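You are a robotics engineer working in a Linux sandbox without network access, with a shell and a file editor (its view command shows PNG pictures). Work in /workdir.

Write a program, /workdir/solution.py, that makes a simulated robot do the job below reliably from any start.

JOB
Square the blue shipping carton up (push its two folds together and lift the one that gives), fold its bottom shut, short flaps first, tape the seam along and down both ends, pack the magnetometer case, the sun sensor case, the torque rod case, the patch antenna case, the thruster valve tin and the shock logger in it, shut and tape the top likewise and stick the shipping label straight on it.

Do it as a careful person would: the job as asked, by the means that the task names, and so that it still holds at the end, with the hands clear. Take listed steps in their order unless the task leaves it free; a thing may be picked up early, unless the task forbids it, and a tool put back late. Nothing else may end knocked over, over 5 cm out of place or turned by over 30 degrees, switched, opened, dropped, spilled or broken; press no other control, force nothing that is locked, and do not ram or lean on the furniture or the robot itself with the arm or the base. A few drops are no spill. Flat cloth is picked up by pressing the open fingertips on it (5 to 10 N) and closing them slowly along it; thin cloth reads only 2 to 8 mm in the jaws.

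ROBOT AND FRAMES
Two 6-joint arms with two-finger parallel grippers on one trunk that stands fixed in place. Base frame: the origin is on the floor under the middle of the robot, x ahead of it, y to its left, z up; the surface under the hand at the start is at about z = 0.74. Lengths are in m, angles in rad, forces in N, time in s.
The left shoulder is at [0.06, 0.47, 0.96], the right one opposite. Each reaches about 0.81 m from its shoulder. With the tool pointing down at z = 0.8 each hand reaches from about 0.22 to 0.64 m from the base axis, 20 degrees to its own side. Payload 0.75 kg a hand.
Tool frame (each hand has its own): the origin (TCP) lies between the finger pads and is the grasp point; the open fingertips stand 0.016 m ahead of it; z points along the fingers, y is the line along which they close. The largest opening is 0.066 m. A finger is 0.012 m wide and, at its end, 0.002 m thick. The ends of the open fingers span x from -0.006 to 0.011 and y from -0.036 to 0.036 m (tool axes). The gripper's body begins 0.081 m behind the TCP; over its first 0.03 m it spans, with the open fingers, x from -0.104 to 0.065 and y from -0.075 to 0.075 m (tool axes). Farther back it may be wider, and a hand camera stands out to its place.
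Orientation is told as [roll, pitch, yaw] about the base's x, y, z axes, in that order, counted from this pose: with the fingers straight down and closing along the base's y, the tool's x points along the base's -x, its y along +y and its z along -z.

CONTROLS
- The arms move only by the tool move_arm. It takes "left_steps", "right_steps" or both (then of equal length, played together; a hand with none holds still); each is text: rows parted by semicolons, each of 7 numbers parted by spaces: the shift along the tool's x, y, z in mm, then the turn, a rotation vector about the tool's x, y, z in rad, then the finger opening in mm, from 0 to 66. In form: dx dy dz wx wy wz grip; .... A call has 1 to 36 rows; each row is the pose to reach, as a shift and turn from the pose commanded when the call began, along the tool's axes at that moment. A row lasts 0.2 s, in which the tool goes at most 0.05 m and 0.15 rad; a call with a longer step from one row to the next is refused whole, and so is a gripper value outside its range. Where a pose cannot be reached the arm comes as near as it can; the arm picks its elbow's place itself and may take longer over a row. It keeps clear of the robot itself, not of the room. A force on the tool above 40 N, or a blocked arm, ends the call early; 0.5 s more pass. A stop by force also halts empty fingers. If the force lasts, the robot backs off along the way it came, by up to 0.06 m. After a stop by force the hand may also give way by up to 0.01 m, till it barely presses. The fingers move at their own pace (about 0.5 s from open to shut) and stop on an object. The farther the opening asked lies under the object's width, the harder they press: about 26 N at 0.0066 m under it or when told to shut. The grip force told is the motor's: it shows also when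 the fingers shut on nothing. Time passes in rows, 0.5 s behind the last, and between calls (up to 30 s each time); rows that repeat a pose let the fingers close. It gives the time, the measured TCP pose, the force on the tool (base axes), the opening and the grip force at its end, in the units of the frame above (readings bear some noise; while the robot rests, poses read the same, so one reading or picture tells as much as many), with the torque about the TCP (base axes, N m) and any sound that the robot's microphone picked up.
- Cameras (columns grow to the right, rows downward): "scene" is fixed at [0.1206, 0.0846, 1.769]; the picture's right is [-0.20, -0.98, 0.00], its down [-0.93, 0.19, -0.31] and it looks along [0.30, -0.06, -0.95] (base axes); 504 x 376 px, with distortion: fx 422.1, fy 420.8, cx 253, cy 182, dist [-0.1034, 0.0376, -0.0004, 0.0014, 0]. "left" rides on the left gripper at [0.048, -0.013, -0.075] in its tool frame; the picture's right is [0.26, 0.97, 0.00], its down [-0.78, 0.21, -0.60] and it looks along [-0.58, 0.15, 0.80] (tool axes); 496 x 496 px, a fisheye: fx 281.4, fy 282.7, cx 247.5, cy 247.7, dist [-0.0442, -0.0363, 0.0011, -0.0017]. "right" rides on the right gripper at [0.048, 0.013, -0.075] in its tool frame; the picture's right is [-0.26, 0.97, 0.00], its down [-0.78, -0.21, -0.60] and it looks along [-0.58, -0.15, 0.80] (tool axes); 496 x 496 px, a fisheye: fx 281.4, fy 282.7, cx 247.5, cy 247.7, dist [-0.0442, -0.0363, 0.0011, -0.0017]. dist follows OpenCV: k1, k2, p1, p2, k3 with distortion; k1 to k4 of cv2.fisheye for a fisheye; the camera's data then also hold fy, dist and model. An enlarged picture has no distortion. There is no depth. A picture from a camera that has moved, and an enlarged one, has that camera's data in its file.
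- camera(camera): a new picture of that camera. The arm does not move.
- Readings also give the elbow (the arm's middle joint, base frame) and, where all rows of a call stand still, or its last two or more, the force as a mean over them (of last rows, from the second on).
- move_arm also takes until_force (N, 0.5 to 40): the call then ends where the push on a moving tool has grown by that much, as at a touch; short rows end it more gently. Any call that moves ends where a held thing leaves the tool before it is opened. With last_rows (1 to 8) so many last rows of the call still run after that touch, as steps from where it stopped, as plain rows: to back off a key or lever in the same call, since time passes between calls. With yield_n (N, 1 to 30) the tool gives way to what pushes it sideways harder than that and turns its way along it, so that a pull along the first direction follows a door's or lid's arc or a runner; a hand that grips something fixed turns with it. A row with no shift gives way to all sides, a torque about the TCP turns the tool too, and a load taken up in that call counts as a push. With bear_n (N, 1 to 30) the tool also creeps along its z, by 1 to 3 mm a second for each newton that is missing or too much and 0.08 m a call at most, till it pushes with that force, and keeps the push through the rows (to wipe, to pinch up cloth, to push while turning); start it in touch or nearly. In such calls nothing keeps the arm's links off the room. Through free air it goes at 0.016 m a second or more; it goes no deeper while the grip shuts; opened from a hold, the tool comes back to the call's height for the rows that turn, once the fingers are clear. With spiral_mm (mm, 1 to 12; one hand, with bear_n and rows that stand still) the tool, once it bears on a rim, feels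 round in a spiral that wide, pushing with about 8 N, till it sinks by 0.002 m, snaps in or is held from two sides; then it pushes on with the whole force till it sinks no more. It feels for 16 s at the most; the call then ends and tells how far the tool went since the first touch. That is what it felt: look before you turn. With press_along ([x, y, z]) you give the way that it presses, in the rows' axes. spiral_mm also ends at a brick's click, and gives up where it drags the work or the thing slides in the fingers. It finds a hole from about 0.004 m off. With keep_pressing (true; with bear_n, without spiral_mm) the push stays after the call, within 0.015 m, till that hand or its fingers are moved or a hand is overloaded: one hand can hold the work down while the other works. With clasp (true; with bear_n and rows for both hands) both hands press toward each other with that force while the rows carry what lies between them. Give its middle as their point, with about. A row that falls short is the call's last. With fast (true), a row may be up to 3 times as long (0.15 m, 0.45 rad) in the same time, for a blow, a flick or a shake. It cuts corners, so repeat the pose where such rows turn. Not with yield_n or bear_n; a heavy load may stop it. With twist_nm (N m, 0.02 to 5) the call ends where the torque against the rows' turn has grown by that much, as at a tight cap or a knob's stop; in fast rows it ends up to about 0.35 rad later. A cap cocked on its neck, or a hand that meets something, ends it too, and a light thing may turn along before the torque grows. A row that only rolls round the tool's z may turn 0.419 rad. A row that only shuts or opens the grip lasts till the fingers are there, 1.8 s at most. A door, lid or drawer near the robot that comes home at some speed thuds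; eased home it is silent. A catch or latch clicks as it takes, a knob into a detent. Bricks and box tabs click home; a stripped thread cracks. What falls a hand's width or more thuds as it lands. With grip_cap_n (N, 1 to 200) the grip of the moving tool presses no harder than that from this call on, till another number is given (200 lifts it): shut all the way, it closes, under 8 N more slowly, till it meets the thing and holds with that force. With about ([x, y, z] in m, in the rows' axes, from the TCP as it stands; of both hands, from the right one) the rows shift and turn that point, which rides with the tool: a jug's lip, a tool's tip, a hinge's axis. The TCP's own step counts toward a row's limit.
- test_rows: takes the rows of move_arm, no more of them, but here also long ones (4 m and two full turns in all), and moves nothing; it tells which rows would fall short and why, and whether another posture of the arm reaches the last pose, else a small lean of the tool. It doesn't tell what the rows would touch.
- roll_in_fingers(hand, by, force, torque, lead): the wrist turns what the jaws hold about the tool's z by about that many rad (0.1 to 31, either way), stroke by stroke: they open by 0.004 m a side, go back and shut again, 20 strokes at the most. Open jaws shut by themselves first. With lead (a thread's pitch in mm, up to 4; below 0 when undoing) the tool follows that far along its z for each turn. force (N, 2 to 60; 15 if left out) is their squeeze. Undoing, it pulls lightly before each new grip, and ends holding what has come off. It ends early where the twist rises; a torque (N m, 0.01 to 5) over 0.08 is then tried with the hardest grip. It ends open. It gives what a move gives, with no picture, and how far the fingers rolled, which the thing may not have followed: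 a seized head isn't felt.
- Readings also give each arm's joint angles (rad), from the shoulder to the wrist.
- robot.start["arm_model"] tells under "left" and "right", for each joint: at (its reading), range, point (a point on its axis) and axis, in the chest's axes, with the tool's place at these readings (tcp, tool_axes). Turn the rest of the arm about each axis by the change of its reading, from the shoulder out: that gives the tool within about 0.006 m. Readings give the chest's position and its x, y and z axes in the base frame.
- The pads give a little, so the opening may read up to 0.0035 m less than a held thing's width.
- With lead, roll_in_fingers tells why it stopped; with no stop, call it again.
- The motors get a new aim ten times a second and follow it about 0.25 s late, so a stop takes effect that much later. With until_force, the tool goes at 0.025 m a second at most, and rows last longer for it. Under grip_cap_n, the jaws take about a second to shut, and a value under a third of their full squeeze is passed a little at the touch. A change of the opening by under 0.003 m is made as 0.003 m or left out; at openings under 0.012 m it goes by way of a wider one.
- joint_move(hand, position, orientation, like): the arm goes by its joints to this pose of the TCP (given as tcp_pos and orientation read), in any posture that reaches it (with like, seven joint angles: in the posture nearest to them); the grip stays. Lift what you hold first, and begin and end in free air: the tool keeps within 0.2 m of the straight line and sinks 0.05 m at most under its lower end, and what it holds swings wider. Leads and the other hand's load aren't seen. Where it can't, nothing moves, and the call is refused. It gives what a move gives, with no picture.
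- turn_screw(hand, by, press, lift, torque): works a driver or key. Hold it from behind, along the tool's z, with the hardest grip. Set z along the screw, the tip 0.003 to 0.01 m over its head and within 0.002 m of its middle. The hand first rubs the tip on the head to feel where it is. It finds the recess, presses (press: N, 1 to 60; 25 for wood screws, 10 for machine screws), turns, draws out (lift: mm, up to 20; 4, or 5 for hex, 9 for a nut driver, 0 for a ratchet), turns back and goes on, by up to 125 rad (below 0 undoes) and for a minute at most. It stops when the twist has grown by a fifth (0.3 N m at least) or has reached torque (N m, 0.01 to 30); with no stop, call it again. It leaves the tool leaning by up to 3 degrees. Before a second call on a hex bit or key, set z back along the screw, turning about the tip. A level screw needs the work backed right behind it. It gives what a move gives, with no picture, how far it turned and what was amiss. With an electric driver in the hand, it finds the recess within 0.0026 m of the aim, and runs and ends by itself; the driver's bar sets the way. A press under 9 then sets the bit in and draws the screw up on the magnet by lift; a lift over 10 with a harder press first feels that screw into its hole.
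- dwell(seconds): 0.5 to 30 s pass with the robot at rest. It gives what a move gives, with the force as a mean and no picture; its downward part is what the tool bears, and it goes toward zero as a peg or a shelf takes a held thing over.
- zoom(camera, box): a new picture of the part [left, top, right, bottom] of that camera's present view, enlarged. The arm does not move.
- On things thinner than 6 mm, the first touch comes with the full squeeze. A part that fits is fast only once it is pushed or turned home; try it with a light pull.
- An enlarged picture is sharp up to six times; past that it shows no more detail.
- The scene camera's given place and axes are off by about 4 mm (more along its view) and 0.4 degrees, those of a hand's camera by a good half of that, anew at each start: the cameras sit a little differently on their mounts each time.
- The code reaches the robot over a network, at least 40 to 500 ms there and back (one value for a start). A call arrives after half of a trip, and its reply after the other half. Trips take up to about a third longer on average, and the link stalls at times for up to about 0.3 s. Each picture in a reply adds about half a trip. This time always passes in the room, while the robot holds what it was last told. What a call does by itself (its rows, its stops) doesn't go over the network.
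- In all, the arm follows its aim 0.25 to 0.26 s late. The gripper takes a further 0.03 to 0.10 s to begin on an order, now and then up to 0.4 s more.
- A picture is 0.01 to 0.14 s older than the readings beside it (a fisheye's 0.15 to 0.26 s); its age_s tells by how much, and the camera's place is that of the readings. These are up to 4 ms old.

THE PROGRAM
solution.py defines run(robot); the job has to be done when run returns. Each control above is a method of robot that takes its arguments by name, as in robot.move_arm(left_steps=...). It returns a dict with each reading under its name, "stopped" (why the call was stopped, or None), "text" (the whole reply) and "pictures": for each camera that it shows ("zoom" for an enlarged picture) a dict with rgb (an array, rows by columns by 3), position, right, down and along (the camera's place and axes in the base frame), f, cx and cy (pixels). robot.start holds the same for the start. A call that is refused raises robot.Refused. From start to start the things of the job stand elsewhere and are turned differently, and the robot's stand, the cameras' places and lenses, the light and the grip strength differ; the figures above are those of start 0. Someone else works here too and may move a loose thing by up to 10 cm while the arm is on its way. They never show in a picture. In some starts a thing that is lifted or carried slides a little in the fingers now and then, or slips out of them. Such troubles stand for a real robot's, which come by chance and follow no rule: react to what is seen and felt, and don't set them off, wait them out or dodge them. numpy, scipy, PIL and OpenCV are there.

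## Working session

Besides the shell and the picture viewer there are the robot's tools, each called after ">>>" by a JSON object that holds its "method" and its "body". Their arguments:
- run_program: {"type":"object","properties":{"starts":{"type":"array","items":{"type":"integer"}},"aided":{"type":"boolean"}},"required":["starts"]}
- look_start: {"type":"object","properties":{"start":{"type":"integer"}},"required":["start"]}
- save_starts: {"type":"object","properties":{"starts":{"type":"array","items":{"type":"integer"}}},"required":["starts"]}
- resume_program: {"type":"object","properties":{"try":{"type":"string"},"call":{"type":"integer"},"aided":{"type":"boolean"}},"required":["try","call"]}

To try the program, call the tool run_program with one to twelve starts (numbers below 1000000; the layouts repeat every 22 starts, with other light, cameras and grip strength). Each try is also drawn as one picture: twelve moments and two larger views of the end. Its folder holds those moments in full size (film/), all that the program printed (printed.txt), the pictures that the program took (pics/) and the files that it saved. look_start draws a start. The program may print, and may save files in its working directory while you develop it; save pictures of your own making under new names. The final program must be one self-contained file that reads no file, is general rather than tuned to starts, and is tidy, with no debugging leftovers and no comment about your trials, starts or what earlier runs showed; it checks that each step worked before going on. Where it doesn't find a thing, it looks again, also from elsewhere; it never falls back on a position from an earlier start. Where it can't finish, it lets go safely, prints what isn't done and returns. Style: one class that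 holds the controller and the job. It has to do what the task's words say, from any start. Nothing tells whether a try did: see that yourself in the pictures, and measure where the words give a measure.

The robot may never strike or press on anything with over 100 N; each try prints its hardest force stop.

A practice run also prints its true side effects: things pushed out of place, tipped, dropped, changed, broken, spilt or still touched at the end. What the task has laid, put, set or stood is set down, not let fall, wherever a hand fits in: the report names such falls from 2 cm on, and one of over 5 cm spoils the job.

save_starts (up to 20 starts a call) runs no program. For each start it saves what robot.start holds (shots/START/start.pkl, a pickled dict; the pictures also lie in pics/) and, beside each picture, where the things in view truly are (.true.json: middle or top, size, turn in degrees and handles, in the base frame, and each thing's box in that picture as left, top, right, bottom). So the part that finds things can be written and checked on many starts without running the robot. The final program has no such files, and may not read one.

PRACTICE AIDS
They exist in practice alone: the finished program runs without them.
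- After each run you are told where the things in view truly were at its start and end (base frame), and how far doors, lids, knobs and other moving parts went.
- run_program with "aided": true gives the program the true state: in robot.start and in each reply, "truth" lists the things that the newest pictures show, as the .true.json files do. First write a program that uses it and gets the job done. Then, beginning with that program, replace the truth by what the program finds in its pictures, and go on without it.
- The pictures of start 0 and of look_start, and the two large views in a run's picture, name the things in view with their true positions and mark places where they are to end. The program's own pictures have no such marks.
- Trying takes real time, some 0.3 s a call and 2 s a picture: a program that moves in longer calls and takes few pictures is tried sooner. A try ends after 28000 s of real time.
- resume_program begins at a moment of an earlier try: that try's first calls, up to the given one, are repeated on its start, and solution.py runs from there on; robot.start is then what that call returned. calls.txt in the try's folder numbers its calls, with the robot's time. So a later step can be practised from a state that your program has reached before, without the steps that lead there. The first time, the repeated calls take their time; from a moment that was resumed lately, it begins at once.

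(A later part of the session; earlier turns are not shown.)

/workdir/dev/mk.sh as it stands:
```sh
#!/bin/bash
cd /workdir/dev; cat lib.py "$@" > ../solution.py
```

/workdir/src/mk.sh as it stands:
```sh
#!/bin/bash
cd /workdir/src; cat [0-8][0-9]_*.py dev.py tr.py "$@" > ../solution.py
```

```bash
cd /workdir/src; cat 55_carry.py 60_flaps.py 65_tape.py
```

```text
    # ------------------------------------------------------------ moving the carton

    def hull(self):
        """The box round the square carton with its upper flaps straight, in its own frame."""
        points = corners(carton_boxes(SQUARE, np.zeros(4), self.lower_flaps)).reshape(-1, 3)
        return box((points.min(0) + points.max(0)) / 2, np.ptp(points, axis=0))

    def resting(self, T, lift=0.0):
        """A pose of the carton, raised or lowered until its lowest point is so high over the table."""
        return shifted(T, UP * (TABLE + lift - corners(placed(T, self.hull()))[..., 2].min()))

    def spots(self, places, roll=0):
        """The carton's poses at places (x, y, yaw), with x counted from as near to the robot as the table allows."""
        near = max(self.edge + 0.085, 0.35)
        return [self.resting(upright((near + x, y, 0), rad(yaw)) @ rolled(roll)) for x, y, yaw in places]

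    def see_carton(self, flaps=None):
        """Measure where the squared carton is, with its upper flaps at about these angles."""
        self.loosen(CARTON, 0.015, 0.1)
        if flaps is not None:
            self.forget(FOLDS, [0.04] + [0.15] * 4, np.radians((90, *flaps)))
        if not self.see(CARTON, SCENE, 0.02):
            self.find(CARTON, around(self.where(CARTON)[:3, 3], 0.15))

    def clasps(self, side, *poses):
        """Ways to lay the fingers' ends, which alone hold by friction, on a short wall: high up at all these poses."""
        middle = sum(T[2, :3] * (0.875 - T[2, 3]) for T in poses).clip((0, -0.045, -0.03), (0, 0.045, 0.03))
        return [facing(middle + (side * (LENGTH / 2 + CARD), 0, 0), (-side, 0, 0), y=(0, sign, 0)) @ pitched(pitch)
                for pitch in (8, 0, -8) for sign in (1, -1)]

    def ease_of_clasping(self, T, most=0.9):
        return self.ease_of(*[(self.clasps(side, T), lambda H, hand=hand: {hand: [backed(T @ H, 0.035), T @ H]}, CLASP)
                              for hand, side in SIDES], most=most)

    def roll_over(self, spots, then=None):
        """Lift the carton by its short walls and give it a quarter roll."""
        self.carry(spots, self.clasps, CLASP, CLASP, 0.04, 10, then)

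    def slide_lying(self):
        """Nudge the carton on its side to where both hands can clasp it."""
        def grasps(side, start, _):
            up = start[2, :3]
            tip, way = vec(side * (LENGTH / 2 + CARD + 0.005), 0, 0) + up * 0.03, -side * vec(1, 0, 0)
            return [facing(tip, way * math.sin(rad(tilt)) - up * math.cos(rad(tilt)), y=(0, 0, sign))
                    for tilt in (55, 42, 68) for sign in (1, -1)]

        T = self.where(CARTON)
        off = wrap(SQUARE - azimuth(T[:3, 0]))
        self.carry([shifted(turned(T, UP * off * share, T[:3, 3]), heading(SQUARE - off + off * share / 2) * by)
                    for by in (0, 0.04, -0.04, 0.08, -0.08, 0.12, -0.12) for share in (1, 0.5, 0)],
                   grasps, CLASP, CLASP, then=self.ease_of_clasping)

    def stand_up(self, spots):
        for _ in range(3):
            if self.ease_of_clasping(self.where(CARTON)) < 0.4:
                self.slide_lying()
        self.roll_over(spots)

    def slide_shut(self, spots):
        """Slide the shut carton with each hand astride a corner."""
        def grasps(side, *_):
            out = side * unit((1, -1, 0))
            tip = side * vec(LENGTH / 2 + CARD, -WIDTH / 2 - CARD, 0) + out * (0.005 - CLASP / 2) + UP * 0.02
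            return [pointing(tip, -out, tilt, y=np.cross(UP, out) * sign) for tilt in (55, 40) for sign in (1, -1)]

        self.carry(spots, grasps, CLASP, CLASP)

    def slide_open(self, spots, then):
        """Slide the carton by its two standing long flaps."""
        def grasps(side, *_):
            return [pointing(vec(side * along, -side * (WIDTH + CARD) / 2, HINGE[0] + FLAP - 0.035), vec(-side, 0, 0), tilt,
                             y=(0, sign, 0)) for along, tilt in ((0.06, 20), (0.06, 0), (0.08, 40), (0.09, 60), (0, 0)) for sign in (1, -1)]

        self.carry(spots, grasps, 0.04, 0, 0.003, then=then)

    def carry(self, spots, grasps, wide, narrow, lift=0.0, squeeze=0, then=None):
        """Take the carton in both hands to the best of some spots; then(T) tells how easy the next steps are at one."""
        others = balls_round(self.surroundings(CARTON, "table", "platform"))
        way = {}

        def course(goal):
            start = self.resting(self.where(CARTON))
            between = [self.resting(blend(start, goal, t), lift) for t in np.linspace(0, 1, 9)]
            return [start, *between, self.resting(goal, min(lift, 0.006)), goal]

        def path(grasp, steps):
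            poses = [T @ grasp for T in steps[:1] + steps[1:-2:2] + steps[-1:]]
            return [backed(poses[0], back), *poses, backed(poses[-1], back)]

        def plan():
            best = 0, None
            for goal in spots:
                steps, tried = course(goal), {}
                gaps = [clearance(others, placed(T, self.hull())) for T in steps[3:]]
                ease = min(1, 0.2 + min(gaps) / 0.02, gaps[-1] / 0.025)
                try:
                    for hand, side in SIDES:
                        tried[hand] = self.easiest("hold the carton", grasps(side, steps[0], goal),
                                                   lambda grasp: {hand: path(grasp, steps)}, CARTON,
                                                   opening=wide, least=best[0] * 1.1, most=ease)
                        ease = self.ease
                except Failed:
                    continue
                ease = then(goal, ease) if then else ease
                if ease > best[0]:
                    best = ease, dict(tried, goal=goal)
                if ease > 0.7:
                    break
            if not best[0]:
                raise Failed("there is no way to move the carton")
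            way.update(best[1])
            return {hand: (way[hand][1][hand], wide) for hand in HANDS}

        def holding(poses):
            return {hand: [self.pressing(hand, T @ way[hand][0], -side * squeeze * T[:3, 0]) for T in poses]
                    for hand, side in SIDES}

        def beside(T, *gaps):
            return {hand: [backed(T @ way[hand][0], gap) for gap in gaps] for hand in HANDS}

        back = 0.035 if narrow else 0.06
        self.approach(CARTON, plan)
        steps = course(way["goal"])
        self.move(beside(steps[0], 0.008), 0.06)
        self.move(holding(steps[:1]), 0.025)
        self.set_grip(dict.fromkeys(HANDS, narrow))
        if self.move(holding(steps[1:-1]), 0.08):
            self.move(holding(steps[-1:]), 0.02, rest=1)
        self.set_grip(dict.fromkeys(HANDS, wide))
        self.move(beside(steps[-1], 0.003, back), 0.05)
        self.expect(CARTON, steps[-1])
        self.park(*HANDS)
        self.see_carton(self.flaps())

    # ------------------------------------------------------------ folding the flaps

    def flaps(self):
        return np.degrees(self.state[PART[FOLDS]][1:])

    def at_short_flap(self, hand, T, angle, lean, out=0.0):
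        """The inner finger of an open hand on the short flap on its side, and the way in which that flap gives."""
        inward, across = T[:3, 0] * (-1 if hand == LEFT else 1), T[:3, 1]
        along, onward = [inward * math.sin(a) + UP * math.cos(a) for a in (rad(angle), rad(angle + 90))]
        tip = T[:3, 3] - inward * (LENGTH + CARD) / 2 + UP * HINGE[1] + along * 0.05 - onward * (0.003 + out)
        H = pointing(tip, inward, np.interp(angle, (0, 70), (42, 33)), y=T[:3, 0])
        H = H @ pose((0, 0.03 if hand == LEFT else -0.03, 0), rot((0, rad(lean), 0)))
        return H, onward

    def short_flap_path(self, hand, T, lean):
        return ([self.at_short_flap(hand, T, 0, lean, 0.035)[0]]
                + [self.at_short_flap(hand, T, angle, lean)[0] for angle in (0, 45, 90, 140)])

    def fold_short_flaps(self):
        """Push both short flaps in together, and hold them far past shut until they stay shut."""
        leans = {}

        def plan():
            goals = {}
            for hand in HANDS:
                leans[hand], q = self.easiest("fold the short flaps", (0, -12, 12, -24),
                                              lambda lean: {hand: self.short_flap_path(hand, self.where(CARTON), lean)},
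                                              CARTON, opening=0.06)
                goals[hand] = q[hand], 0.06
            return goals

        def push(angles, share, out=0.0, speed=0.06):
            paths = {hand: [] for hand in HANDS}
            for hand, angle in itertools.product(HANDS, angles):
                H, onward = self.at_short_flap(hand, self.where(CARTON), angle, leans[hand], out)
                paths[hand].append(self.pressing(hand, H, onward * share * np.interp(angle, (0, 120, 136), (0, 5, 9))))
            return self.move(paths, speed)

        for seconds in (15, 30, 30):
            self.approach(CARTON, plan)
            if push(range(0, 137, 8), 1):
                self.call("dwell", seconds=seconds)
            push(range(128, 70, -12), 0.3)
            self.move({hand: shifted(self.aim(hand), UP * 0.09) for hand in HANDS})
            self.forget(FOLDS, value=np.radians((90, 0, 85, 0, 85)))
            self.park(*HANDS)
            self.see_carton((0, 85, 0, 85))
            if self.flaps()[1::2].min() > 76:
                return
        raise Failed("the short flaps don't stay shut")

    def at_long_flap(self, hand, T, angle, lean, out=0.0, along=0.03):
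        """Shut fingers on the long flap that is the hand's own, and the way in which that flap gives."""
        inward = vec(0, 1 if hand == LEFT else -1, 0)
        radial, onward = [inward * math.sin(a) + UP * math.cos(a) for a in (rad(angle), rad(angle + 90))]
        tip = (vec(along, 0, HINGE[0]) - inward * (WIDTH + CARD) / 2 + radial * np.interp(angle, (0, 90), (0.065, 0.05))
               - onward * (0.004 + out))
        return T @ pointing(tip, inward, np.interp(angle, (0, 90), (40, 30)), x=(1, 0, 0)) @ pitched(-lean), T[:3, :3] @ onward

    def straddle(self, T):
        """The left hand with a finger on each long flap, near their left ends."""
        return T @ pointing(vec(0.06, 0, TOP + 0.003), vec(-1, 0, 0), 40, x=(1, 0, 0))

    def beside_seam(self, T, choice):
        """The left hand on its own long flap, out of the tape gun's way."""
        along, turn = choice
        toward = heading(SQUARE + rad(turn))
        return T @ pointing(vec(along, -0.062, TOP + 0.003), toward, 40, x=toward)

    def long_flap_search(self, hand, T):
        def path(lean):
            poses = [self.at_long_flap(hand, T, *at)[0] for at in ((0, lean, 0.035), (45, lean), (90, lean))]
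            return {hand: poses + [self.straddle(T) if hand == LEFT else shifted(poses[-1], -0.1 * T[:3, 0])]}

        return (25, 15, 35) if hand == LEFT else (0, -15, 15), path, 0

    def fold_long_flaps(self):
        """Fold both long flaps together, and leave the left hand holding them down."""
        leans = {}

        def plan():
            goals = {}
            for hand in HANDS:
                leans[hand], q = self.easiest("fold the long flaps", *self.long_flap_search(hand, self.where(CARTON))[:2],
                                              CARTON, opening=0)
                goals[hand] = q[hand], 0
            return goals

        def pushing(hand, angle, force, along=0.03):
            H, onward = self.at_long_flap(hand, T, angle, leans[hand], along=along)
            return self.pressing(hand, H, onward * force)

        self.approach(CARTON, plan)
        T = self.where(CARTON)
        if not self.move({hand: [pushing(hand, angle, angle / 15) for angle in range(0, 91, 6)] for hand in HANDS}, 0.06):
            raise Failed("the long flaps don't fold")
        self.move({RIGHT: [pushing(RIGHT, 90, 4, along) for along in (-0.076, -0.07)]}, 0.05)
        first, turning = self.at_long_flap(LEFT, T, 90, leans[LEFT])[0], []
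        for t in np.linspace(0.1, 1, 10):
            H = blend(first, self.straddle(T), t)
            turning.append((self.pressing(LEFT, shifted(H, UP * OPEN / 2 * t * abs(H[2, 1])), -UP * (6 + 6 * t)), OPEN * t))
        self.move({LEFT: turning}, 0.05)
        self.move({RIGHT: shifted(self.at(RIGHT), UP * 0.08 + T[:3, 1] * 0.04)})
        self.forget(FOLDS, [0.02] + [0.03] * 4, np.radians([90] * 5))

    # ------------------------------------------------------------ taping

    def see_held(self, name, hand, spread, cameras):
        """Measure how a thing sits in a hand, from which it may be off by a spread in the hand's axes."""
        T = self.at(hand)
        self.expect(name, T @ inverse(self.holds[name]))
        R, lever = T[:3, :3], self.where(name)[:3, 3] - backed(T, TIP)[:3, 3]
        effect = np.block([[R, np.cross(R.T, lever).T], [np.zeros((3, 3)), R]]) * spread
        self.doubt[PART[name], PART[name]] = effect @ effect.T
        self.held[hand] = []
        seen = [self.see(name, camera, 0.015) for camera in cameras]
        self.holds[name] = inverse(self.where(name)) @ self.at(hand)
        self.held[hand] = [balls_round(placed(inverse(self.holds[name]), SHAPES[name]))]
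        del self.base[name]
        return any(seen)

    def on_nose(self, G, degrees):
        """The hand's pose with the gun in it tipped onto its nose, which draws back so as to take up no more room."""
        G = G @ pose((-0.057 * math.sin(rad(degrees)), 0, 0))
        return turned(G, G[:3, 1] * rad(degrees), apply(G, NOSE)) @ self.holds[GUN]

    def tipping(self, G):
        """The hand's poses while the gun, loose between the pads, turns from lying flat to how it is held."""
        T = self.on_nose(G, GUN_PITCH)
        pads = [backed(self.on_nose(G, degrees), TIP)[:3, 3] for degrees in np.linspace(0, GUN_PITCH, 7)]
        return [shifted(T, p - pads[-1]) for p in pads]

    def gun_spot(self, G):
        """The gun's pose, turned a little if the wrist's stop is in the way there, and joint angles over its handle."""
        def path(G):
            T = self.tipping(G)[0]
            return {RIGHT: [backed(T, 0.09), T, shifted(self.on_nose(G, STEEP), UP * 0.03)]}

        choices = [turned(G, UP * rad(turn), (G @ GUN_GRASP)[:3, 3]) for turn in (0, 4, -4, 8, -8, 12, -12, 16, -16)]
        G, q = self.easiest("reach the tape gun", choices, path, GUN, "table", opening=0.04, most=0.4, laden=False)
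        return G, q[RIGHT]

    def swing(self, G):
        """The hand's poses from over the gun's place to the carton. The gun hangs steeply, or it would slip round."""
        last = self.stroke(self.where(CARTON))[0]
        first, turn = azimuth(G[:3, 0]), azimuth(self.where(CARTON)[:3, 1]) - azimuth(G[:3, 0])

        def path(choice):
            place, pitch, way = choice
            hands = [upright((0, 0, 0), yaw) @ pitched(pitch) @ self.holds[GUN]
                     for yaw in first + np.linspace(0, way * (way * turn % (2 * math.pi)), 7)]
            return {RIGHT: [shifted(self.on_nose(G, STEEP), UP * 0.03), *[pose(place, T[:3, :3]) for T in hands], last]}

        places = (0.38, -0.47, 1.01), (0.33, -0.5, 1.01), (0.4, -0.56, 1.01), (0.36, -0.45, 1.1)
        return path(self.easiest("swing the tape gun", itertools.product(places, (72, 62), (1, -1)), path, most=0.4)[0])[RIGHT]

    def take_gun(self):
        """Take the gun by its handle and tip it onto its nose, so that it hangs from the hand at a slant."""
        self.holds[GUN] = GUN_HOLD
        self.approach(GUN, lambda: {RIGHT: (self.gun_spot(self.where(GUN))[1], 0.04)})
        self.gun_place = self.where(GUN)
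        G = self.gun_spot(self.gun_place)[0]
        self.move({RIGHT: self.tipping(G)[0]}, 0.06)
        self.set_grip({RIGHT: 0})
        self.set_grip({RIGHT: 0}, grip_cap_n=10)
        self.move({RIGHT: self.tipping(G)}, 0.05, rest=2)
        self.set_grip({RIGHT: 0}, grip_cap_n=200)
        self.move({RIGHT: [self.on_nose(G, degrees) for degrees in np.linspace(GUN_PITCH, STEEP, 4)]}, 0.05)
        self.load[RIGHT] = 0.3, apply(inverse(GUN_HOLD), (0.02, -0.005, -0.005))
        self.move({RIGHT: shifted(self.on_nose(G, STEEP), UP * 0.03)}, 0.05)
        self.see_gun()
        self.move({RIGHT: self.swing(G)}, 0.1)

    def see_gun(self):
        return self.see_held(GUN, RIGHT, vec(0.005, 0.001, 0.004, 0.02, 0.1, 0.02), [SCENE])

    def put_gun_back(self):
        G = self.gun_spot(self.gun_place)[0]
        self.move({RIGHT: self.swing(G)[-2::-1]}, 0.1)
        self.see_gun()
        self.move({RIGHT: [self.on_nose(G, degrees) for degrees in np.linspace(STEEP, GUN_PITCH, 4)]}, 0.04)
        self.set_grip({RIGHT: 0}, grip_cap_n=10)
        self.load[RIGHT], self.held[RIGHT] = NO_LOAD, []
        self.move({RIGHT: self.tipping(G)[::-1]}, 0.05, rest=2)
        self.set_grip({RIGHT: 0.04}, grip_cap_n=200)
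        self.move({RIGHT: backed(self.aim(RIGHT), 0.09)})
        self.expect(GUN, G)

    def rolling(self, T, *points):
        """The hand's poses for the gun's roller to be at points (along the seam, over the top, lean of the gun)."""
        guns = [facing((along, 0, TOP + height), (0, 1, 0), x=(-math.sin(rad(lean)), 0, -math.cos(rad(lean))))
                for along, height, lean in points]
        return [T @ gun @ pose(-ROLLER) @ self.holds[GUN] for gun in guns]

    def stroke(self, T):
        return self.rolling(T, (-0.165, -0.02, -15), (-0.135, -0.05, -15), (-0.11, 0.012, -15), (-0.01, 0.012, 0),
                            (0.112, 0.012, 48), (0.135, -0.045, 60), (0.135, -0.045, 40), (0.17, 0.02, 40))

    def seam_search(self, T):
        return ([(along, turn) for turn in (10, 30, 50) for along in (0, 0.04)],
                lambda choice: {LEFT: [shifted(self.straddle(T), UP * 0.04), self.beside_seam(T, choice)]}, 0.04)

    def ease_of_taping(self, T, most=0.9):
        return self.ease_of(([0], lambda _: {RIGHT: self.stroke(T)}, 0.02), self.long_flap_search(LEFT, T),
                            self.seam_search(T), self.long_flap_search(RIGHT, T), most=most)

    def lay_tape(self):
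        """Roll the tape up the right end wall, along the seam and down the left end wall, and cut it.

        The roller is aimed some way into the card, so that the soft arm presses it on; it is lifted round the edges.
        """
        def roll(*points, speed=0.025):
            if not self.move({RIGHT: self.rolling(T, *points)}, speed, rest=1):
                raise Failed("the tape gun was stopped")

        T = self.where(CARTON)
        self.see_gun()
        roll((-0.16, -0.05, -15), (-0.14, -0.05, -15), speed=0.04)
        roll((-0.112, -0.05, -15), (-0.112, -0.014, -15), speed=0.02)
        roll((-0.138, -0.008, -15), (-0.136, 0.016, -15), (-0.115, 0.016, -15))
        roll((-0.113, 0, -15), (-0.01, 0, 0))
        choices, path, _ = self.seam_search(T)
        H = self.beside_seam(T, self.easiest("hold the carton", choices, path, CARTON, opening=0.04)[0])
        self.move({LEFT: [shifted(self.straddle(T), UP * 0.04), (shifted(H, UP * 0.04), 0.04)]}, 0.1)
        self.move({LEFT: self.pressing(LEFT, H, -UP * 15)}, 0.04)
        roll((0.112, 0, 48))
        roll((0.115, 0.016, 50), (0.145, 0.014, 58), (0.145, -0.012, 60))
        roll((0.116, -0.012, 60), (0.116, -0.045, 60), speed=0.02)
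        roll((0.116, -0.047, 45), (0.12, -0.047, 35), speed=0.02)
        roll((0.17, -0.045, 40), (0.17, 0.03, 40), speed=0.04)
        self.move({LEFT: shifted(H, UP * 0.06 - T[:3, 1] * 0.04)})
        self.park(LEFT)
        roll((0.05, 0.04, 20), (-0.15, 0.04, -5), speed=0.08)
```

```bash
cd /workdir/src; cat dev.py tr.py tlib.py t3.py y.py ychain.py dry.py dry_more.py dryall.sh lg.sh
```

```text
import pickle, time
from PIL import Image
np.set_printoptions(precision=3, suppress=True, linewidth=200)
import builtins, os
def print(*a, **k):
    if os.getcwd() == '/tmp/dry': return builtins.print(*a, **k)
    with open('log.txt', 'a') as f: builtins.print(*a, **k, file=f)
NAMES = {'blue shipping carton': CARTON, 'red tape gun': GUN}
class Dev(Packer):
    def __init__(s, robot, resumed=False):
        s.n = 0; s.truth = {}; s.views = []; s.note(robot.start)
        if resumed: s.robot = robot; s.reading = robot.start
        else: super().__init__(robot)
    def note(s, r):
        for t in r.get('truth', []) or []: s.truth[NAMES.get(t['name'], t['name'].replace('blue shipping carton ', ''))] = t
    def call(s, control, **k):
        s.n += 1; r = super().call(control, **k); s.note(r)
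        if 'heard' in r.get('text', ''): print('      <%d %s>' % (s.n, r['text'][r['text'].index('heard'):][7:80].split('\n')[0].strip()))
        if r.get('stopped'): s.show('STOP ' + str(r['stopped'])[:100])
        return r
    def show(s, tag=''):
        o = f"[{s.n}] t={s.reading['time']:.0f} {tag}"
        for h in HANDS:
            o += f" | {h[0]} {s.at(h)[:3,3]} e{np.round(s.lag(h)*1000).astype(int)} F{np.round(s.reading[h+'_force']).astype(int)} g{s.gap(h)*1000:.1f}" + (f"/{s.reading[h+'_grip_force']:.0f}" if s.reading[h+'_grip_force'] > 2 else '')
        print(o)
    def save(s, name):
        pickle.dump({k: v for k, v in s.__dict__.items() if k not in ('robot', 'reading', 'views')}, open(name + '.pkl', 'wb')); print('checkpoint', name, 'call', s.n)
    def restore(s, path):
        f = Packer.__new__(Packer); f.hold_still = lambda h: None
        try: Packer.__init__(f, s.robot)
        except Exception: pass
        del f.hold_still; s.__dict__.update(f.__dict__); s.__dict__.update(pickle.load(open(path, "rb")))
    def view(s, camera, points=None, margin=0.03):
        v = super().view(camera, points, margin); v['n'] = s.n; s.views.append(v); return v
    def drawn(s, name, view, state):
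        v = dict(view, pose=s.true_camera(view, state)[0]); im = v['rgb'].copy(); im[v['hidden'] > 0] += np.uint8([25, 0, 0]) * (im[v['hidden'] > 0] < 200)
        b = s.boxes(name, state, True); e, sh, _ = rim(v, b)
        for u in project(v, rim_points(b, e, sh)): cv2.circle(im, tuple(np.round(u * 8).astype(int).tolist()), 8, (0, 255, 0), -1, shift=3)
        return im
    def fit(s, name, view, reach):
        r = super().fit(name, view, reach); T = s.where(name, r[1])
        if getattr(s, 'quiet', 0): return r
        Image.fromarray(s.drawn(name, view, r[1])).save(f"f{view['n']:04d}_{name.split()[0]}.png")
        print(f"  [{view['n']}] fit {name.split()[0]} {view['camera']} {r[0]:.2f} {T[:3,3]} {math.degrees(azimuth(T[:3,0])):.1f}", np.round(np.degrees(r[1][PART[FOLDS]])) if name == CARTON else '', np.round(np.degrees(r[1][PART['zero', view['camera']]] + r[1][PART['play', view['camera']]]), 1) if view['camera'] in HANDS else '')
        return r
    def shot(s, name, cam=SCENE, p=None, r=0.22):
        v = s.view(cam, p, r)
        if name: Image.fromarray(v['rgb']).save(name + '.png')
        return v
    def told(s, tag=''):
        c = s.truth.get(CARTON); g = s.truth.get(GUN)
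        print(tag, 'truth', c and (c['centre'], c['yaw'], c['tilt']), ' '.join(''.join(w[0] for w in k.split()) + f"={v['now']:.0f}" for k, v in s.truth.items() if 'now' in v), *(('gun', g['centre'], g['yaw'], g['tilt']) if g and getattr(s, 'gunlog', 0) else ()))
    def rep(s, name=None, p=(0.38, -0.02, 0.9), r=0.22): s.show(); s.shot(name, SCENE, p, r); s.told(name or '')
    def move(s, paths, speed=0.15, rest=0, **o):
        r = super().move(paths, speed, rest, **o); s.show('mv'); return r
    def easiest(s, what, *a, **k):
        r = super().easiest(what, *a, **k); print('  easiest', what, r[0], {h: np.round(q, 1) for h, q in r[1].items()}); return r
import traceback, re, glob, json
def stages(robot, *steps, load=None):
    s = Dev(robot, bool(load))
    if load:
        st = re.search(r'start(\d+)', os.environ.get('DRY', '') or os.getcwd()); st = st and st.group(1)
        for f in sorted(glob.glob(f'/workdir/runs/*/{load}.pkl'))[::-1]:
            d = pickle.load(open(f, 'rb'))
            if os.environ.get('DRY') and f'start{st}/' in f or not os.environ.get('DRY') and np.allclose(d['last'][1:], np.r_[robot.start['left_tcp_pos'], robot.start['right_tcp_pos']], atol=0.002) and abs(d['last'][0] - robot.start['time']) < 31: s.restore(f); print('from', f); break
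        else: raise SystemExit('no checkpoint')
        if os.environ.get('DRY'): s.call('dwell', seconds=0.5)
    try:
        for i, step in enumerate(steps):
            print('==', getattr(step, '__name__', step)); s.whys = 0 if i == len(steps) - 1 - int(os.environ.get('BACK', 0)) or not os.environ.get('DRY') else 99
            if isinstance(step, str) and step[0] == '>': s.last = np.r_[s.reading['time'], s.reading['left_tcp_pos'], s.reading['right_tcp_pos']]; s.save(step[1:])
            elif isinstance(step, str): getattr(s, step)(); s.told()
            else: step(s); s.told()
    except Exception: print(traceback.format_exc()[-900:])
    s.show('end'); return s
def why(s, hand, poses, *but, opening=None):
    o = []
    for q in postures(hand, poses[0]):
        w = dict(room=9, reach=9, bend=9, gap=(9, ''))
        for i, T in enumerate(poses):
            q = solve(hand, T, q)
            if q is None: w['lost'] = i; break
            b = arm_balls(hand, q, s.grip[hand] if opening is None else opening, *s.held[hand])
            g = min([(round(clearance(b, x), 3), n[:6], i) for n, x in {**s.fixtures, **{n: s.boxes(n) for n in s.base}}.items() if n not in but])
            w.update(room=round(min(w['room'], joint_room(q)), 2), reach=round(min(w['reach'], spare_reach(hand, T)), 3), bend=round(min(w['bend'], abs(q[4])), 2), gap=min(w['gap'], g))
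        o.append(str(w).replace('np.float64', ''))
    return ' || '.join(o)
def brief(c): return [brief(v) for v in c] if isinstance(c, tuple) else c if isinstance(c, str) else 'T' if np.ndim(c) > 1 else np.round(c, 3).tolist()
def easiest_dev(s, what, choices, paths, *but, **k):
    choices = list(choices)
    try: r = Packer.easiest(s, what, choices, paths, *but, **k)
    except Failed:
        if k.get('least') or not what and not os.environ.get('THEN'): raise
        s.whys = getattr(s, 'whys', 0) + 1
        for c in choices[::1 + len(choices) // int(os.environ.get('WHY', 4))] * (s.whys <= int(os.environ.get('WHYS', 0 if os.environ.get('DRY') else 2))):
            for h, p in paths(c).items(): print('   why', brief(c), h, why(s, h, p, *but, opening=k.get('opening')))
        raise
    if not what: return r
    e = {h: round(rehearse(h, p, s.room(h, *HANDS, *but, opening=k.get('opening'), laden=k.get('laden', True)), r[1][h])[0], 2) for h, p in paths(r[0]).items()}
    s.lines = getattr(s, 'lines', {}); s.lines[what, tuple(r[1])] = ('  easiest', what, brief(r[0]), {h[0]: (float(e[h]), np.round(q, 1).tolist()) for h, q in r[1].items()}); return r
Dev.easiest = easiest_dev

def travel_dev(s, *a, **k):
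    for l in getattr(s, 'lines', {}).values(): print(*l)
    s.lines = {}; return Packer.travel(s, *a, **k)
Dev.travel = travel_dev
def traced(fn, p=(0.4, -0.05, 0.85), split=0):
    def go(s):
        s.quiet = 0; m = s.move
        def mv(paths, *a, **k):
            n = max(len(v) if isinstance(v, list) else 0 for v in paths.values())
            for i in range(0, n, split) if split and n > split else [None]:
                r = m(paths if i is None else {h: v[i:i + split] for h, v in paths.items()}, *a, **k)
                s.shot(f'm{s.n:03d}' if getattr(s, 'pics', 0) else None, SCENE, p, 0.25); s.told('     ')
                if not r: break
            return r
        s.move = mv
        try: fn(s)
        finally: del s.move
    go.__name__ = getattr(fn, '__name__', 'go')
    return go
def q(s): s.quiet = 1
def pics(s): s.pics = 1
def true_gun(s):
    g = s.truth[GUN]; c = vec(*g['centre']); d = unit(vec(*g['handles'][0]) - c); w = s.where(CARTON)[:3, 1]
    e1 = unit(w - d * (w @ d)); e2 = np.cross(d, e1)
    a = min(np.radians(np.arange(-30, 30, 0.25)), key=lambda a: abs((e1 * math.cos(a) + e2 * math.sin(a))[2] - math.cos(rad(g['tilt']))) + 0.1 * abs(a))
    return facing(c, e1 * math.cos(a) + e2 * math.sin(a), x=-d) @ upright((0, 0, 0), -math.atan2(0.017, 0.094))
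def true_carton(s):
    c = s.truth['front bottom flap']; b = s.truth['back bottom flap']; T = s.where(CARTON); a = azimuth(T[:3, 0])
    m = (vec(*c['centre']) + vec(*b['centre'])) / 2
    return upright((*m[:2], T[2, 3]), a + wrap(rad(s.truth[CARTON]['yaw']) - a, math.pi))
def desc(G): return '%s lean %.0f roll %.0f yaw %.0f' % (np.round((apply(G, ROLLER) - (0, 0, TOP)) * 1000).astype(int), *np.degrees([math.atan2(-G[0, 0], -G[2, 0]), math.asin(G[2, 2]), math.asin(G[0, 2])]))
def RR(s, *points, speed=0.025, pic=None, look=True, rest=1):
    T = s.where(CARTON); Packer.move(s, {RIGHT: s.rolling(T, *points)}, speed, rest=rest)
    G = inverse(T) @ s.at(RIGHT) @ inverse(s.holds[GUN]); t = ''
    if look and not os.environ.get('DRY'):
        s.shot(pic, SCENE, apply(T, (apply(G, ROLLER)[0], 0, TOP)), 0.08 if pic else 0.25); t = '| true ' + desc(inverse(true_carton(s)) @ true_gun(s))
    print(np.round(np.multiply(points[-1], (1000, 1000, 1))).astype(int), desc(G), 'F', np.round(T[:3, :3].T @ s.reading['right_force'], 1), 'g%.1f' % (s.gap(RIGHT) * 1000), t)
def hold_now(s):
    s.shot(None, SCENE, s.at(RIGHT)[:3, 3], 0.25)
    if os.environ.get('DRY'): return
    for tag, H in ('est', s.holds[GUN]), ('true', inverse(true_gun(s)) @ s.at(RIGHT)): print(tag, 'hold', H[:3, 3], 'pitch %.1f twist x %.1f z %.1f' % tuple(np.degrees([math.atan2(H[0, 2], -H[2, 2]), math.asin(H[2, 1]), math.asin(H[0, 1])])))
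def second(s):
    s.quiet = 1; s.see_gun(); T = s.where(CARTON); hold_now(s)
    RR(s, (-0.16, -0.04, -48), (-0.142, -0.04, -48), speed=0.04)
    for h in np.arange(-0.04, 0.013, 0.0065): RR(s, (-0.116, h, -48))
    RR(s, (-0.145, 0.012, -45), (-0.135, 0.028, -25), (-0.112, 0.022, -12))
    RR(s, (-0.11, -0.001, -12)); RR(s, (-0.03, -0.001, 0))
    choices, path, _ = s.seam_search(T)
    H = s.beside_seam(T, s.easiest("hold the carton", choices, path, CARTON, opening=0.04)[0])
    s.move({LEFT: [shifted(s.straddle(T), UP * 0.04), (shifted(H, UP * 0.04), 0.04)]}, 0.1)
    s.move({LEFT: s.pressing(LEFT, H, -UP * 11)}, 0.04)
    RR(s, (0.113, -0.002, 35))
    RR(s, (0.115, 0.022, 42), (0.15, 0.022, 70), (0.15, 0.003, 70))
    for h in np.arange(0.003, -0.05, -0.0065): RR(s, (0.118, h, 70))
    for t in (55, 45, 38): RR(s, (0.122, -0.045, t))
    RR(s, (0.16, -0.04, 45), (0.16, 0.05, 45), speed=0.06); hold_now(s)
    s.move({LEFT: shifted(H, UP * 0.06 - T[:3, 1] * 0.04)}); s.park(LEFT)
    RR(s, (0.05, 0.04, 20), (-0.16, 0.04, -5), speed=0.08); s.shot('c', SCENE, apply(T, (0.12, 0, TOP)), 0.08)
def look(s):
    T = s.where(CARTON); s.park(RIGHT)
    P = T @ pointing(vec(-0.24, 0, 0.09), vec(1, 0, 0), 35, x=(-1, 0, 0))
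    for turn in (0, 90, -90, 180):
        Q = P @ upright((0, 0, 0), rad(turn)); q = solve(RIGHT, Q)
        if q is not None and s.room(RIGHT)(q) > 0.02: s.travel(RIGHT, q); s.shot('d', RIGHT, apply(T, (-0.12, 0, 0.02)), 0.06); break
def run(robot): stages(robot, second, '>ta2', 'put_gun_back', '>pb', look, load='gu2')
ACROSS = [(x, y, yaw) for x, yaw in ((0, 90), (0.03, 90), (0, 105), (0, 75), (0.07, 90)) for y in (-0.04, 0, -0.08, -0.12, -0.16, 0.04)]
DIAG = [(x, y, yaw) for x, yaw in ((0, 145), (0, 135), (0.03, 135), (0.03, 145), (-0.025, 145), (0.03, 125), (0.06, 130)) for y in (-0.1, -0.13, -0.07, -0.16, -0.19, -0.22)]
def up(s): s.stand_up(s.spots(ACROSS))
def shorts(s): s.fold_short_flaps()
def diag(s): s.slide_open(s.spots(DIAG), s.ease_of_taping); T = s.where(CARTON); print('NOTE', T[:2, 3], round(math.degrees(azimuth(T[:3, 0]))), round(s.ease_of_taping(T), 2))
def back(s): s.slide_shut(s.spots(ACROSS))
def relabel(s): s.lower_flaps = SQUARE; s.expect(CARTON, s.where(CARTON) @ pose(R=rot((math.pi, 0, 0)))); s.forget(FOLDS, [EXACT] * 5, np.radians((90, 0, 0, 0, 0)))
def lay(s): s.roll_over([T for pair in zip(s.spots(ACROSS, 90), s.spots(ACROSS, -90)) for T in pair], s.ease_of_clasping)
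def packed(s):
    for n in ITEMS: del s.base[n]
TAPE = 'fold_long_flaps', 'take_gun', 'lay_tape', 'put_gun_back'
def run(robot):
    if os.environ.get('DRY'): stages(robot, 'survey', 'square_up', up, shorts, diag, *TAPE, back, relabel, lay, up, packed, shorts, diag, *TAPE)
    else: stages(robot, gl, traced(lambda s: s.take_gun(), (0.45, -0.35, 0.8)), '>gu', pics, traced(lambda s: s.lay_tape(), (0.35, -0.1, 0.9)), '>ta', load='lo')
def gl(s): s.gunlog = 1
def seen(s): s.park(RIGHT); s.see_carton([90] * 4)
ACROSS = [(x, y, yaw) for x, yaw in ((0, 90), (0.03, 90), (0, 105), (0, 75), (0.07, 90)) for y in (-0.04, 0, -0.08, -0.12, -0.16, 0.04)]
DIAG = [(x, y, yaw) for x, yaw in ((0, 145), (0, 135), (0.03, 135), (0.03, 145), (-0.025, 145), (0.03, 125), (0.06, 130)) for y in (-0.1, -0.13, -0.07, -0.16, -0.19, -0.22)]
def up(s): s.stand_up(s.spots(ACROSS))
def shorts(s): s.fold_short_flaps()
def diag(s): s.slide_open(s.spots(DIAG), s.ease_of_taping); T = s.where(CARTON); print('NOTE', T[:2, 3], round(math.degrees(azimuth(T[:3, 0]))), round(s.ease_of_taping(T), 2))
def back(s): s.slide_shut(s.spots(ACROSS))
def relabel(s): s.lower_flaps = SQUARE; s.expect(CARTON, s.where(CARTON) @ pose(R=rot((math.pi, 0, 0)))); s.forget(FOLDS, [EXACT] * 5, np.radians((90, 0, 0, 0, 0)))
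def lay(s): s.roll_over([T for pair in zip(s.spots(ACROSS, 90), s.spots(ACROSS, -90)) for T in pair], s.ease_of_clasping)
def packed(s):
    for n in ITEMS: del s.base[n]
TAPE = 'fold_long_flaps', 'take_gun', 'lay_tape', 'put_gun_back'
def run(robot):
    if os.environ.get('DRY'): stages(robot, 'survey', 'square_up', up, shorts, diag, *TAPE, back, relabel, lay, up, packed, shorts, diag, *TAPE)
    else: stages(robot, gl, traced(lambda s: s.take_gun(), (0.45, -0.35, 0.8)), '>gu', pics, traced(lambda s: s.lay_tape(), (0.35, -0.1, 0.9)), '>ta', load='lo')
def gl(s): s.gunlog = 1
def seen(s): s.park(RIGHT); s.see_carton([90] * 4)
#!/usr/bin/env python3
# dry run of solution.py on an ideal robot that always sees what it expects: checks reach, clearance and row sizes
import sys, pickle, json, os, numpy as np
st=int(sys.argv[1]); os.environ['DRY']=f'start{st}'; exec(open('/workdir/solution.py').read())
S0=pickle.load(open(f'/workdir/shots/{st}/start.pkl','rb')); TR={t['name']:t for t in json.load(open(f'/workdir/shots/{st}/pics/000_scene.true.json'))['things']}
class R:
    class Refused(Exception): pass
    def __init__(s): s.start=dict(S0); s.t=0
    def rep(s):
        r={k:v for k,v in s.start.items() if k!='pictures'}; r.update(stopped=None,time=s.t,text=''); p=s.p
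        for h in HANDS:
            if h not in p.joints: continue
            T=backed(forward(h,p.joints[h]),TIP); r[h+'_tcp_pos']=list(T[:3,3]); r[h+'_orientation']=list(Rotation.from_matrix(T[:3,:3]@FINGERS_DOWN).as_euler('xyz')); r[h+'_joint angles']=list(np.insert(p.joints[h]*JOINT_SIGN[h],2,0)); r[h+'_finger_gap']=p.grip[h]
        return r
    def move_arm(s,**k): s.t+=0.2*max(len(v.split(';')) for n,v in k.items() if 'steps' in n)+0.7; return s.rep()
    def joint_move(s,**k): return s.rep()
    def dwell(s,seconds): s.t+=seconds; return s.rep()
    def zoom(s,camera,box):
        p=dict(s.start['pictures'][camera])
        if camera in HANDS: T=forward(camera,s.p.joints[camera])@s.p.mounts[camera]; p.update(position=T[:3,3],right=T[:3,0],down=T[:3,1],along=T[:3,2])
        return dict(s.rep(),pictures={'zoom':p})
_init=Dev.__init__
def init(s,robot,*a): robot.p=s; _init(s,robot,*a)
Dev.__init__=init; Dev.fit=lambda s,n,v,r:(1,s.state.copy(),s.doubt.copy()); Dev.told=lambda s,t='':None
_send=Packer.send
def send(s,rows,**o):
    for h in rows:
        d=np.abs(np.diff([s.joints[h]]+[q for q,_ in rows[h]],axis=0)).max()
        if d>0.45: print('JUMP',h,d)
    return _send(s,rows,**o)
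Packer.send=send
def survey(s):
    L=pickle.load(open('/workdir/dev/layouts.pkl','rb'))[st]; s.park(RIGHT,LEFT); x,y,a=L[CARTON]; u=-heading(rad(a)); s.forget(FOLDS,[.003]*5,(rad(2),0,0,0,0)); s.expect(CARTON,facing(vec(x,y,TABLE)-u*0.085,np.cross(UP,u),x=u))
    for n in (*ITEMS,GUN,LABEL): x,y,a=L[n]; s.expect(n,upright((x,y,TABLE+HEIGHTS[n]),rad(a+90*(n==LABEL))))
    s.fixtures['feeder']=placed(s.where(LABEL),FEEDER); s.edge=L['edge']; s.fixtures['board']=placed(upright((*L['foot'][:2],TABLE),L['foot'][2])@pose(R=rot((0,rad(20),0))),box((0.05,0,0.2),(0.1,0.52,0.4)))
Dev.survey=survey; Dev.calibrate=lambda s:None
if len(sys.argv)<3: Dev.show=lambda s,t='':None
if os.path.exists('/workdir/src/dry_more.py'): exec(open('/workdir/src/dry_more.py').read())
os.makedirs('/tmp/dry',exist_ok=True); os.chdir('/tmp/dry'); r=R(); run(r); print('dry end',st,r.t)
import textwrap
_SRC=open('/workdir/solution.py').read()
def patch(name,*pairs):
    i=_SRC.index('    def '+name+'('); m=re.search(r'\n(    def |    # ---|\S)',_SRC[i+8:]); src=textwrap.dedent(_SRC[i:i+8+m.start()])
    for a,b in pairs:
        assert a in src,(name,a); src=src.replace(a,b)
    exec(src,globals()); setattr(Packer,name,globals()[name])
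patch('lift_fold',(' and span() > LENGTH + WIDTH - 0.015',''),(' and 0.005 < before - span() < 0.024',''))
#!/bin/bash
# dryall.sh [starts]: last lines of dry runs
for s in ${@:-0 1 2 3 4 5 6 7 8 9 10 11 12 13 14 15 16 17 18 19}; do echo $s; done | OMP_NUM_THREADS=1 OPENBLAS_NUM_THREADS=1 xargs -P2 -I{} sh -c '/workdir/src/dry.py {} > /tmp/dry/out{}.txt 2>&1'
for s in ${@:-0 1 2 3 4 5 6 7 8 9 10 11 12 13 14 15 16 17 18 19}; do echo "$s: $(grep '^==' /tmp/dry/out$s.txt | tail -1) $(grep -h 'Failed\|Error\|JUMP\|^NOTE' /tmp/dry/out$s.txt | head -${N:-3} | tr '\n' ' ') $(tail -1 /tmp/dry/out$s.txt | cut -c1-16)"; done
#!/bin/bash
# lg.sh RUN_start [from-pattern]: compact log
sed -n "/${2:-== }/,\$p" /workdir/runs/$1/log.txt | grep -v '^  File\|^    [~a-z]' | sed 's/stopped in row//; s/: the force on the tool passed its limit//; s/(the readings[^|]*|/|/; s/ [a-z]*f=-\?0\b//g' | cut -c1-${W:-200} | awk '/^     /{printf "%s",$0;next}{printf "\n%s",$0}' | sed 's/  */ /g'
```

```bash
cd /workdir/src; ./mk.sh tlib.py t3.py; tail -5 ../solution.py | cut -c1-200
```

```text
    P = T @ pointing(vec(-0.24, 0, 0.09), vec(1, 0, 0), 35, x=(-1, 0, 0))
    for turn in (0, 90, -90, 180):
        Q = P @ upright((0, 0, 0), rad(turn)); q = solve(RIGHT, Q)
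        if q is not None and s.room(RIGHT)(q) > 0.02: s.travel(RIGHT, q); s.shot('d', RIGHT, apply(T, (-0.12, 0, 0.02)), 0.06); break
def run(robot): stages(robot, second, '>ta2', 'put_gun_back', '>pb', look, load='gu2')
```

>>> {"method": "resume_program", "body": {"try": "082_start0", "call": 183, "aided": true}}

```text
start 0: the program ran to its end; ended at 493 s after 71 calls; force stops 1, the hardest at 42 N; side effects: ship gun is still touched; picture: runs/083_start0/film.png
truly, at the start (base frame, m): blue shipping carton middle [0.391, -0.018, 0.742], turned -96.0 degrees; magnetometer case middle [0.532, 0.235, 0.754], turned -41.0 degrees; blue shipping carton inside top [0.346, -0.013, 0.828], turned -96.0 degrees; sun sensor case middle [0.585, 0.082, 0.753], turned 87.0 degrees; torque rod case middle [0.401, 0.359, 0.754], turned -23.0 degrees; patch antenna case middle [0.442, 0.157, 0.751], turned 100.0 degrees; thruster valve tin middle [0.304, 0.316, 0.756], turned 8.0 degrees; shock logger middle [0.334, 0.212, 0.75], turned 44.0 degrees; shipping label middle [0.658, -0.363, 0.815], turned -92.0 degrees; blue shipping carton left wall middle [0.394, 0.017, 0.749], turned to 2.0 degrees (shut 90.0, open 0.0); blue shipping carton left top flap middle [0.484, 0.008, 0.749], turned to 0.0 degrees (shut 90.0, open 0.0); blue shipping carton left bottom flap middle [0.305, 0.026, 0.749], turned to 0.0 degrees (shut 90.0, open 0.0); blue shipping carton back bottom flap middle [0.28, -0.177, 0.752], turned to 0.0 degrees (shut 90.0, open 0.0); blue shipping carton front bottom flap middle [0.297, -0.008, 0.742], turned to 0.0 degrees (shut 90.0, open 0.0); blue shipping carton back wall middle [0.374, -0.187, 0.752], turned to 178.0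 degrees (shut 90.0, open 0.0); blue shipping carton front top flap middle [0.484, -0.027, 0.742], turned to 0.0 degrees (shut 90.0, open 0.0)
truly, at the end (base frame, m): blue shipping carton middle [0.505, -0.377, 0.876], turned 34.0 degrees; magnetometer case middle [0.532, 0.235, 0.754], turned -41.0 degrees; sun sensor case middle [0.585, 0.082, 0.753], turned 87.0 degrees; torque rod case middle [0.401, 0.359, 0.754], turned -23.0 degrees; patch antenna case middle [0.442, 0.157, 0.751], turned 100.0 degrees; thruster valve tin middle [0.304, 0.316, 0.756], turned 8.0 degrees; shock logger middle [0.334, 0.212, 0.75], turned 44.0 degrees; shipping label middle [0.658, -0.363, 0.815], turned -92.0 degrees; red tape gun middle [0.446, -0.373, 1.06], turned 74.0 degrees; blue shipping carton back bottom flap middle [0.43, -0.255, 0.959], turned to 42.7 degrees (shut 90.0, open 0.0); blue shipping carton front bottom flap middle [0.481, -0.342, 0.927], turned to 89.1 degrees (shut 90.0, open 0.0); blue shipping carton left bottom flap middle [0.394, -0.35, 0.913], turned to 103.4 degrees (shut 90.0, open 0.0); blue shipping carton right bottom flap middle [0.524, -0.259, 0.922], turned to 90.6 degrees (shut 90.0, open 0.0); blue shipping carton left wall middle [0.358, -0.372, 0.876], turned to 87.7 degrees (shut 90.0, open 0.0); blue shipping carton back wall middle [0.414, -0.23, 0.876], turned to 92.3 degrees (shut 90.0, open 0.0); blue shipping carton right wall middle [0.561, -0.236, 0.876], turned to 87.7 degrees (shut 90.0, open 0.0)
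truly, parts that move: blue shipping carton left wall turns from 90 (shut) to 0 (open) degrees: 2 at the start, 2 to 92.1 on the way, 87.7 at the end; blue shipping carton left top flap turns from 90 (shut) to 0 (open) degrees: 0 at the start, -0.1 to 0 on the way, -0 at the end; blue shipping carton left bottom flap turns from 90 (shut) to 0 (open) degrees: 0 at the start, 0 to 137.8 on the way, 103.4 at the end; blue shipping carton back bottom flap turns from 90 (shut) to 0 (open) degrees: 0 at the start, 0 to 90.3 on the way, 42.7 at the end; blue shipping carton front bottom flap turns from 90 (shut) to 0 (open) degrees: 0 at the start, 0 to 90.4 on the way, 89.1 at the end; blue shipping carton back wall turns from 90 (shut) to 0 (open) degrees: 178 at the start, 87.8 to 178 on the way, 92.3 at the end; blue shipping carton front top flap turns from 90 (shut) to 0 (open) degrees: 0 at the start, 0 to 0 on the way, 0 at the end; blue shipping carton right bottom flap turns from 90 (shut) to 0 (open) degrees: 90.6 at the start, 90.4 to 95.4 on the way, 90.6 at the end
```

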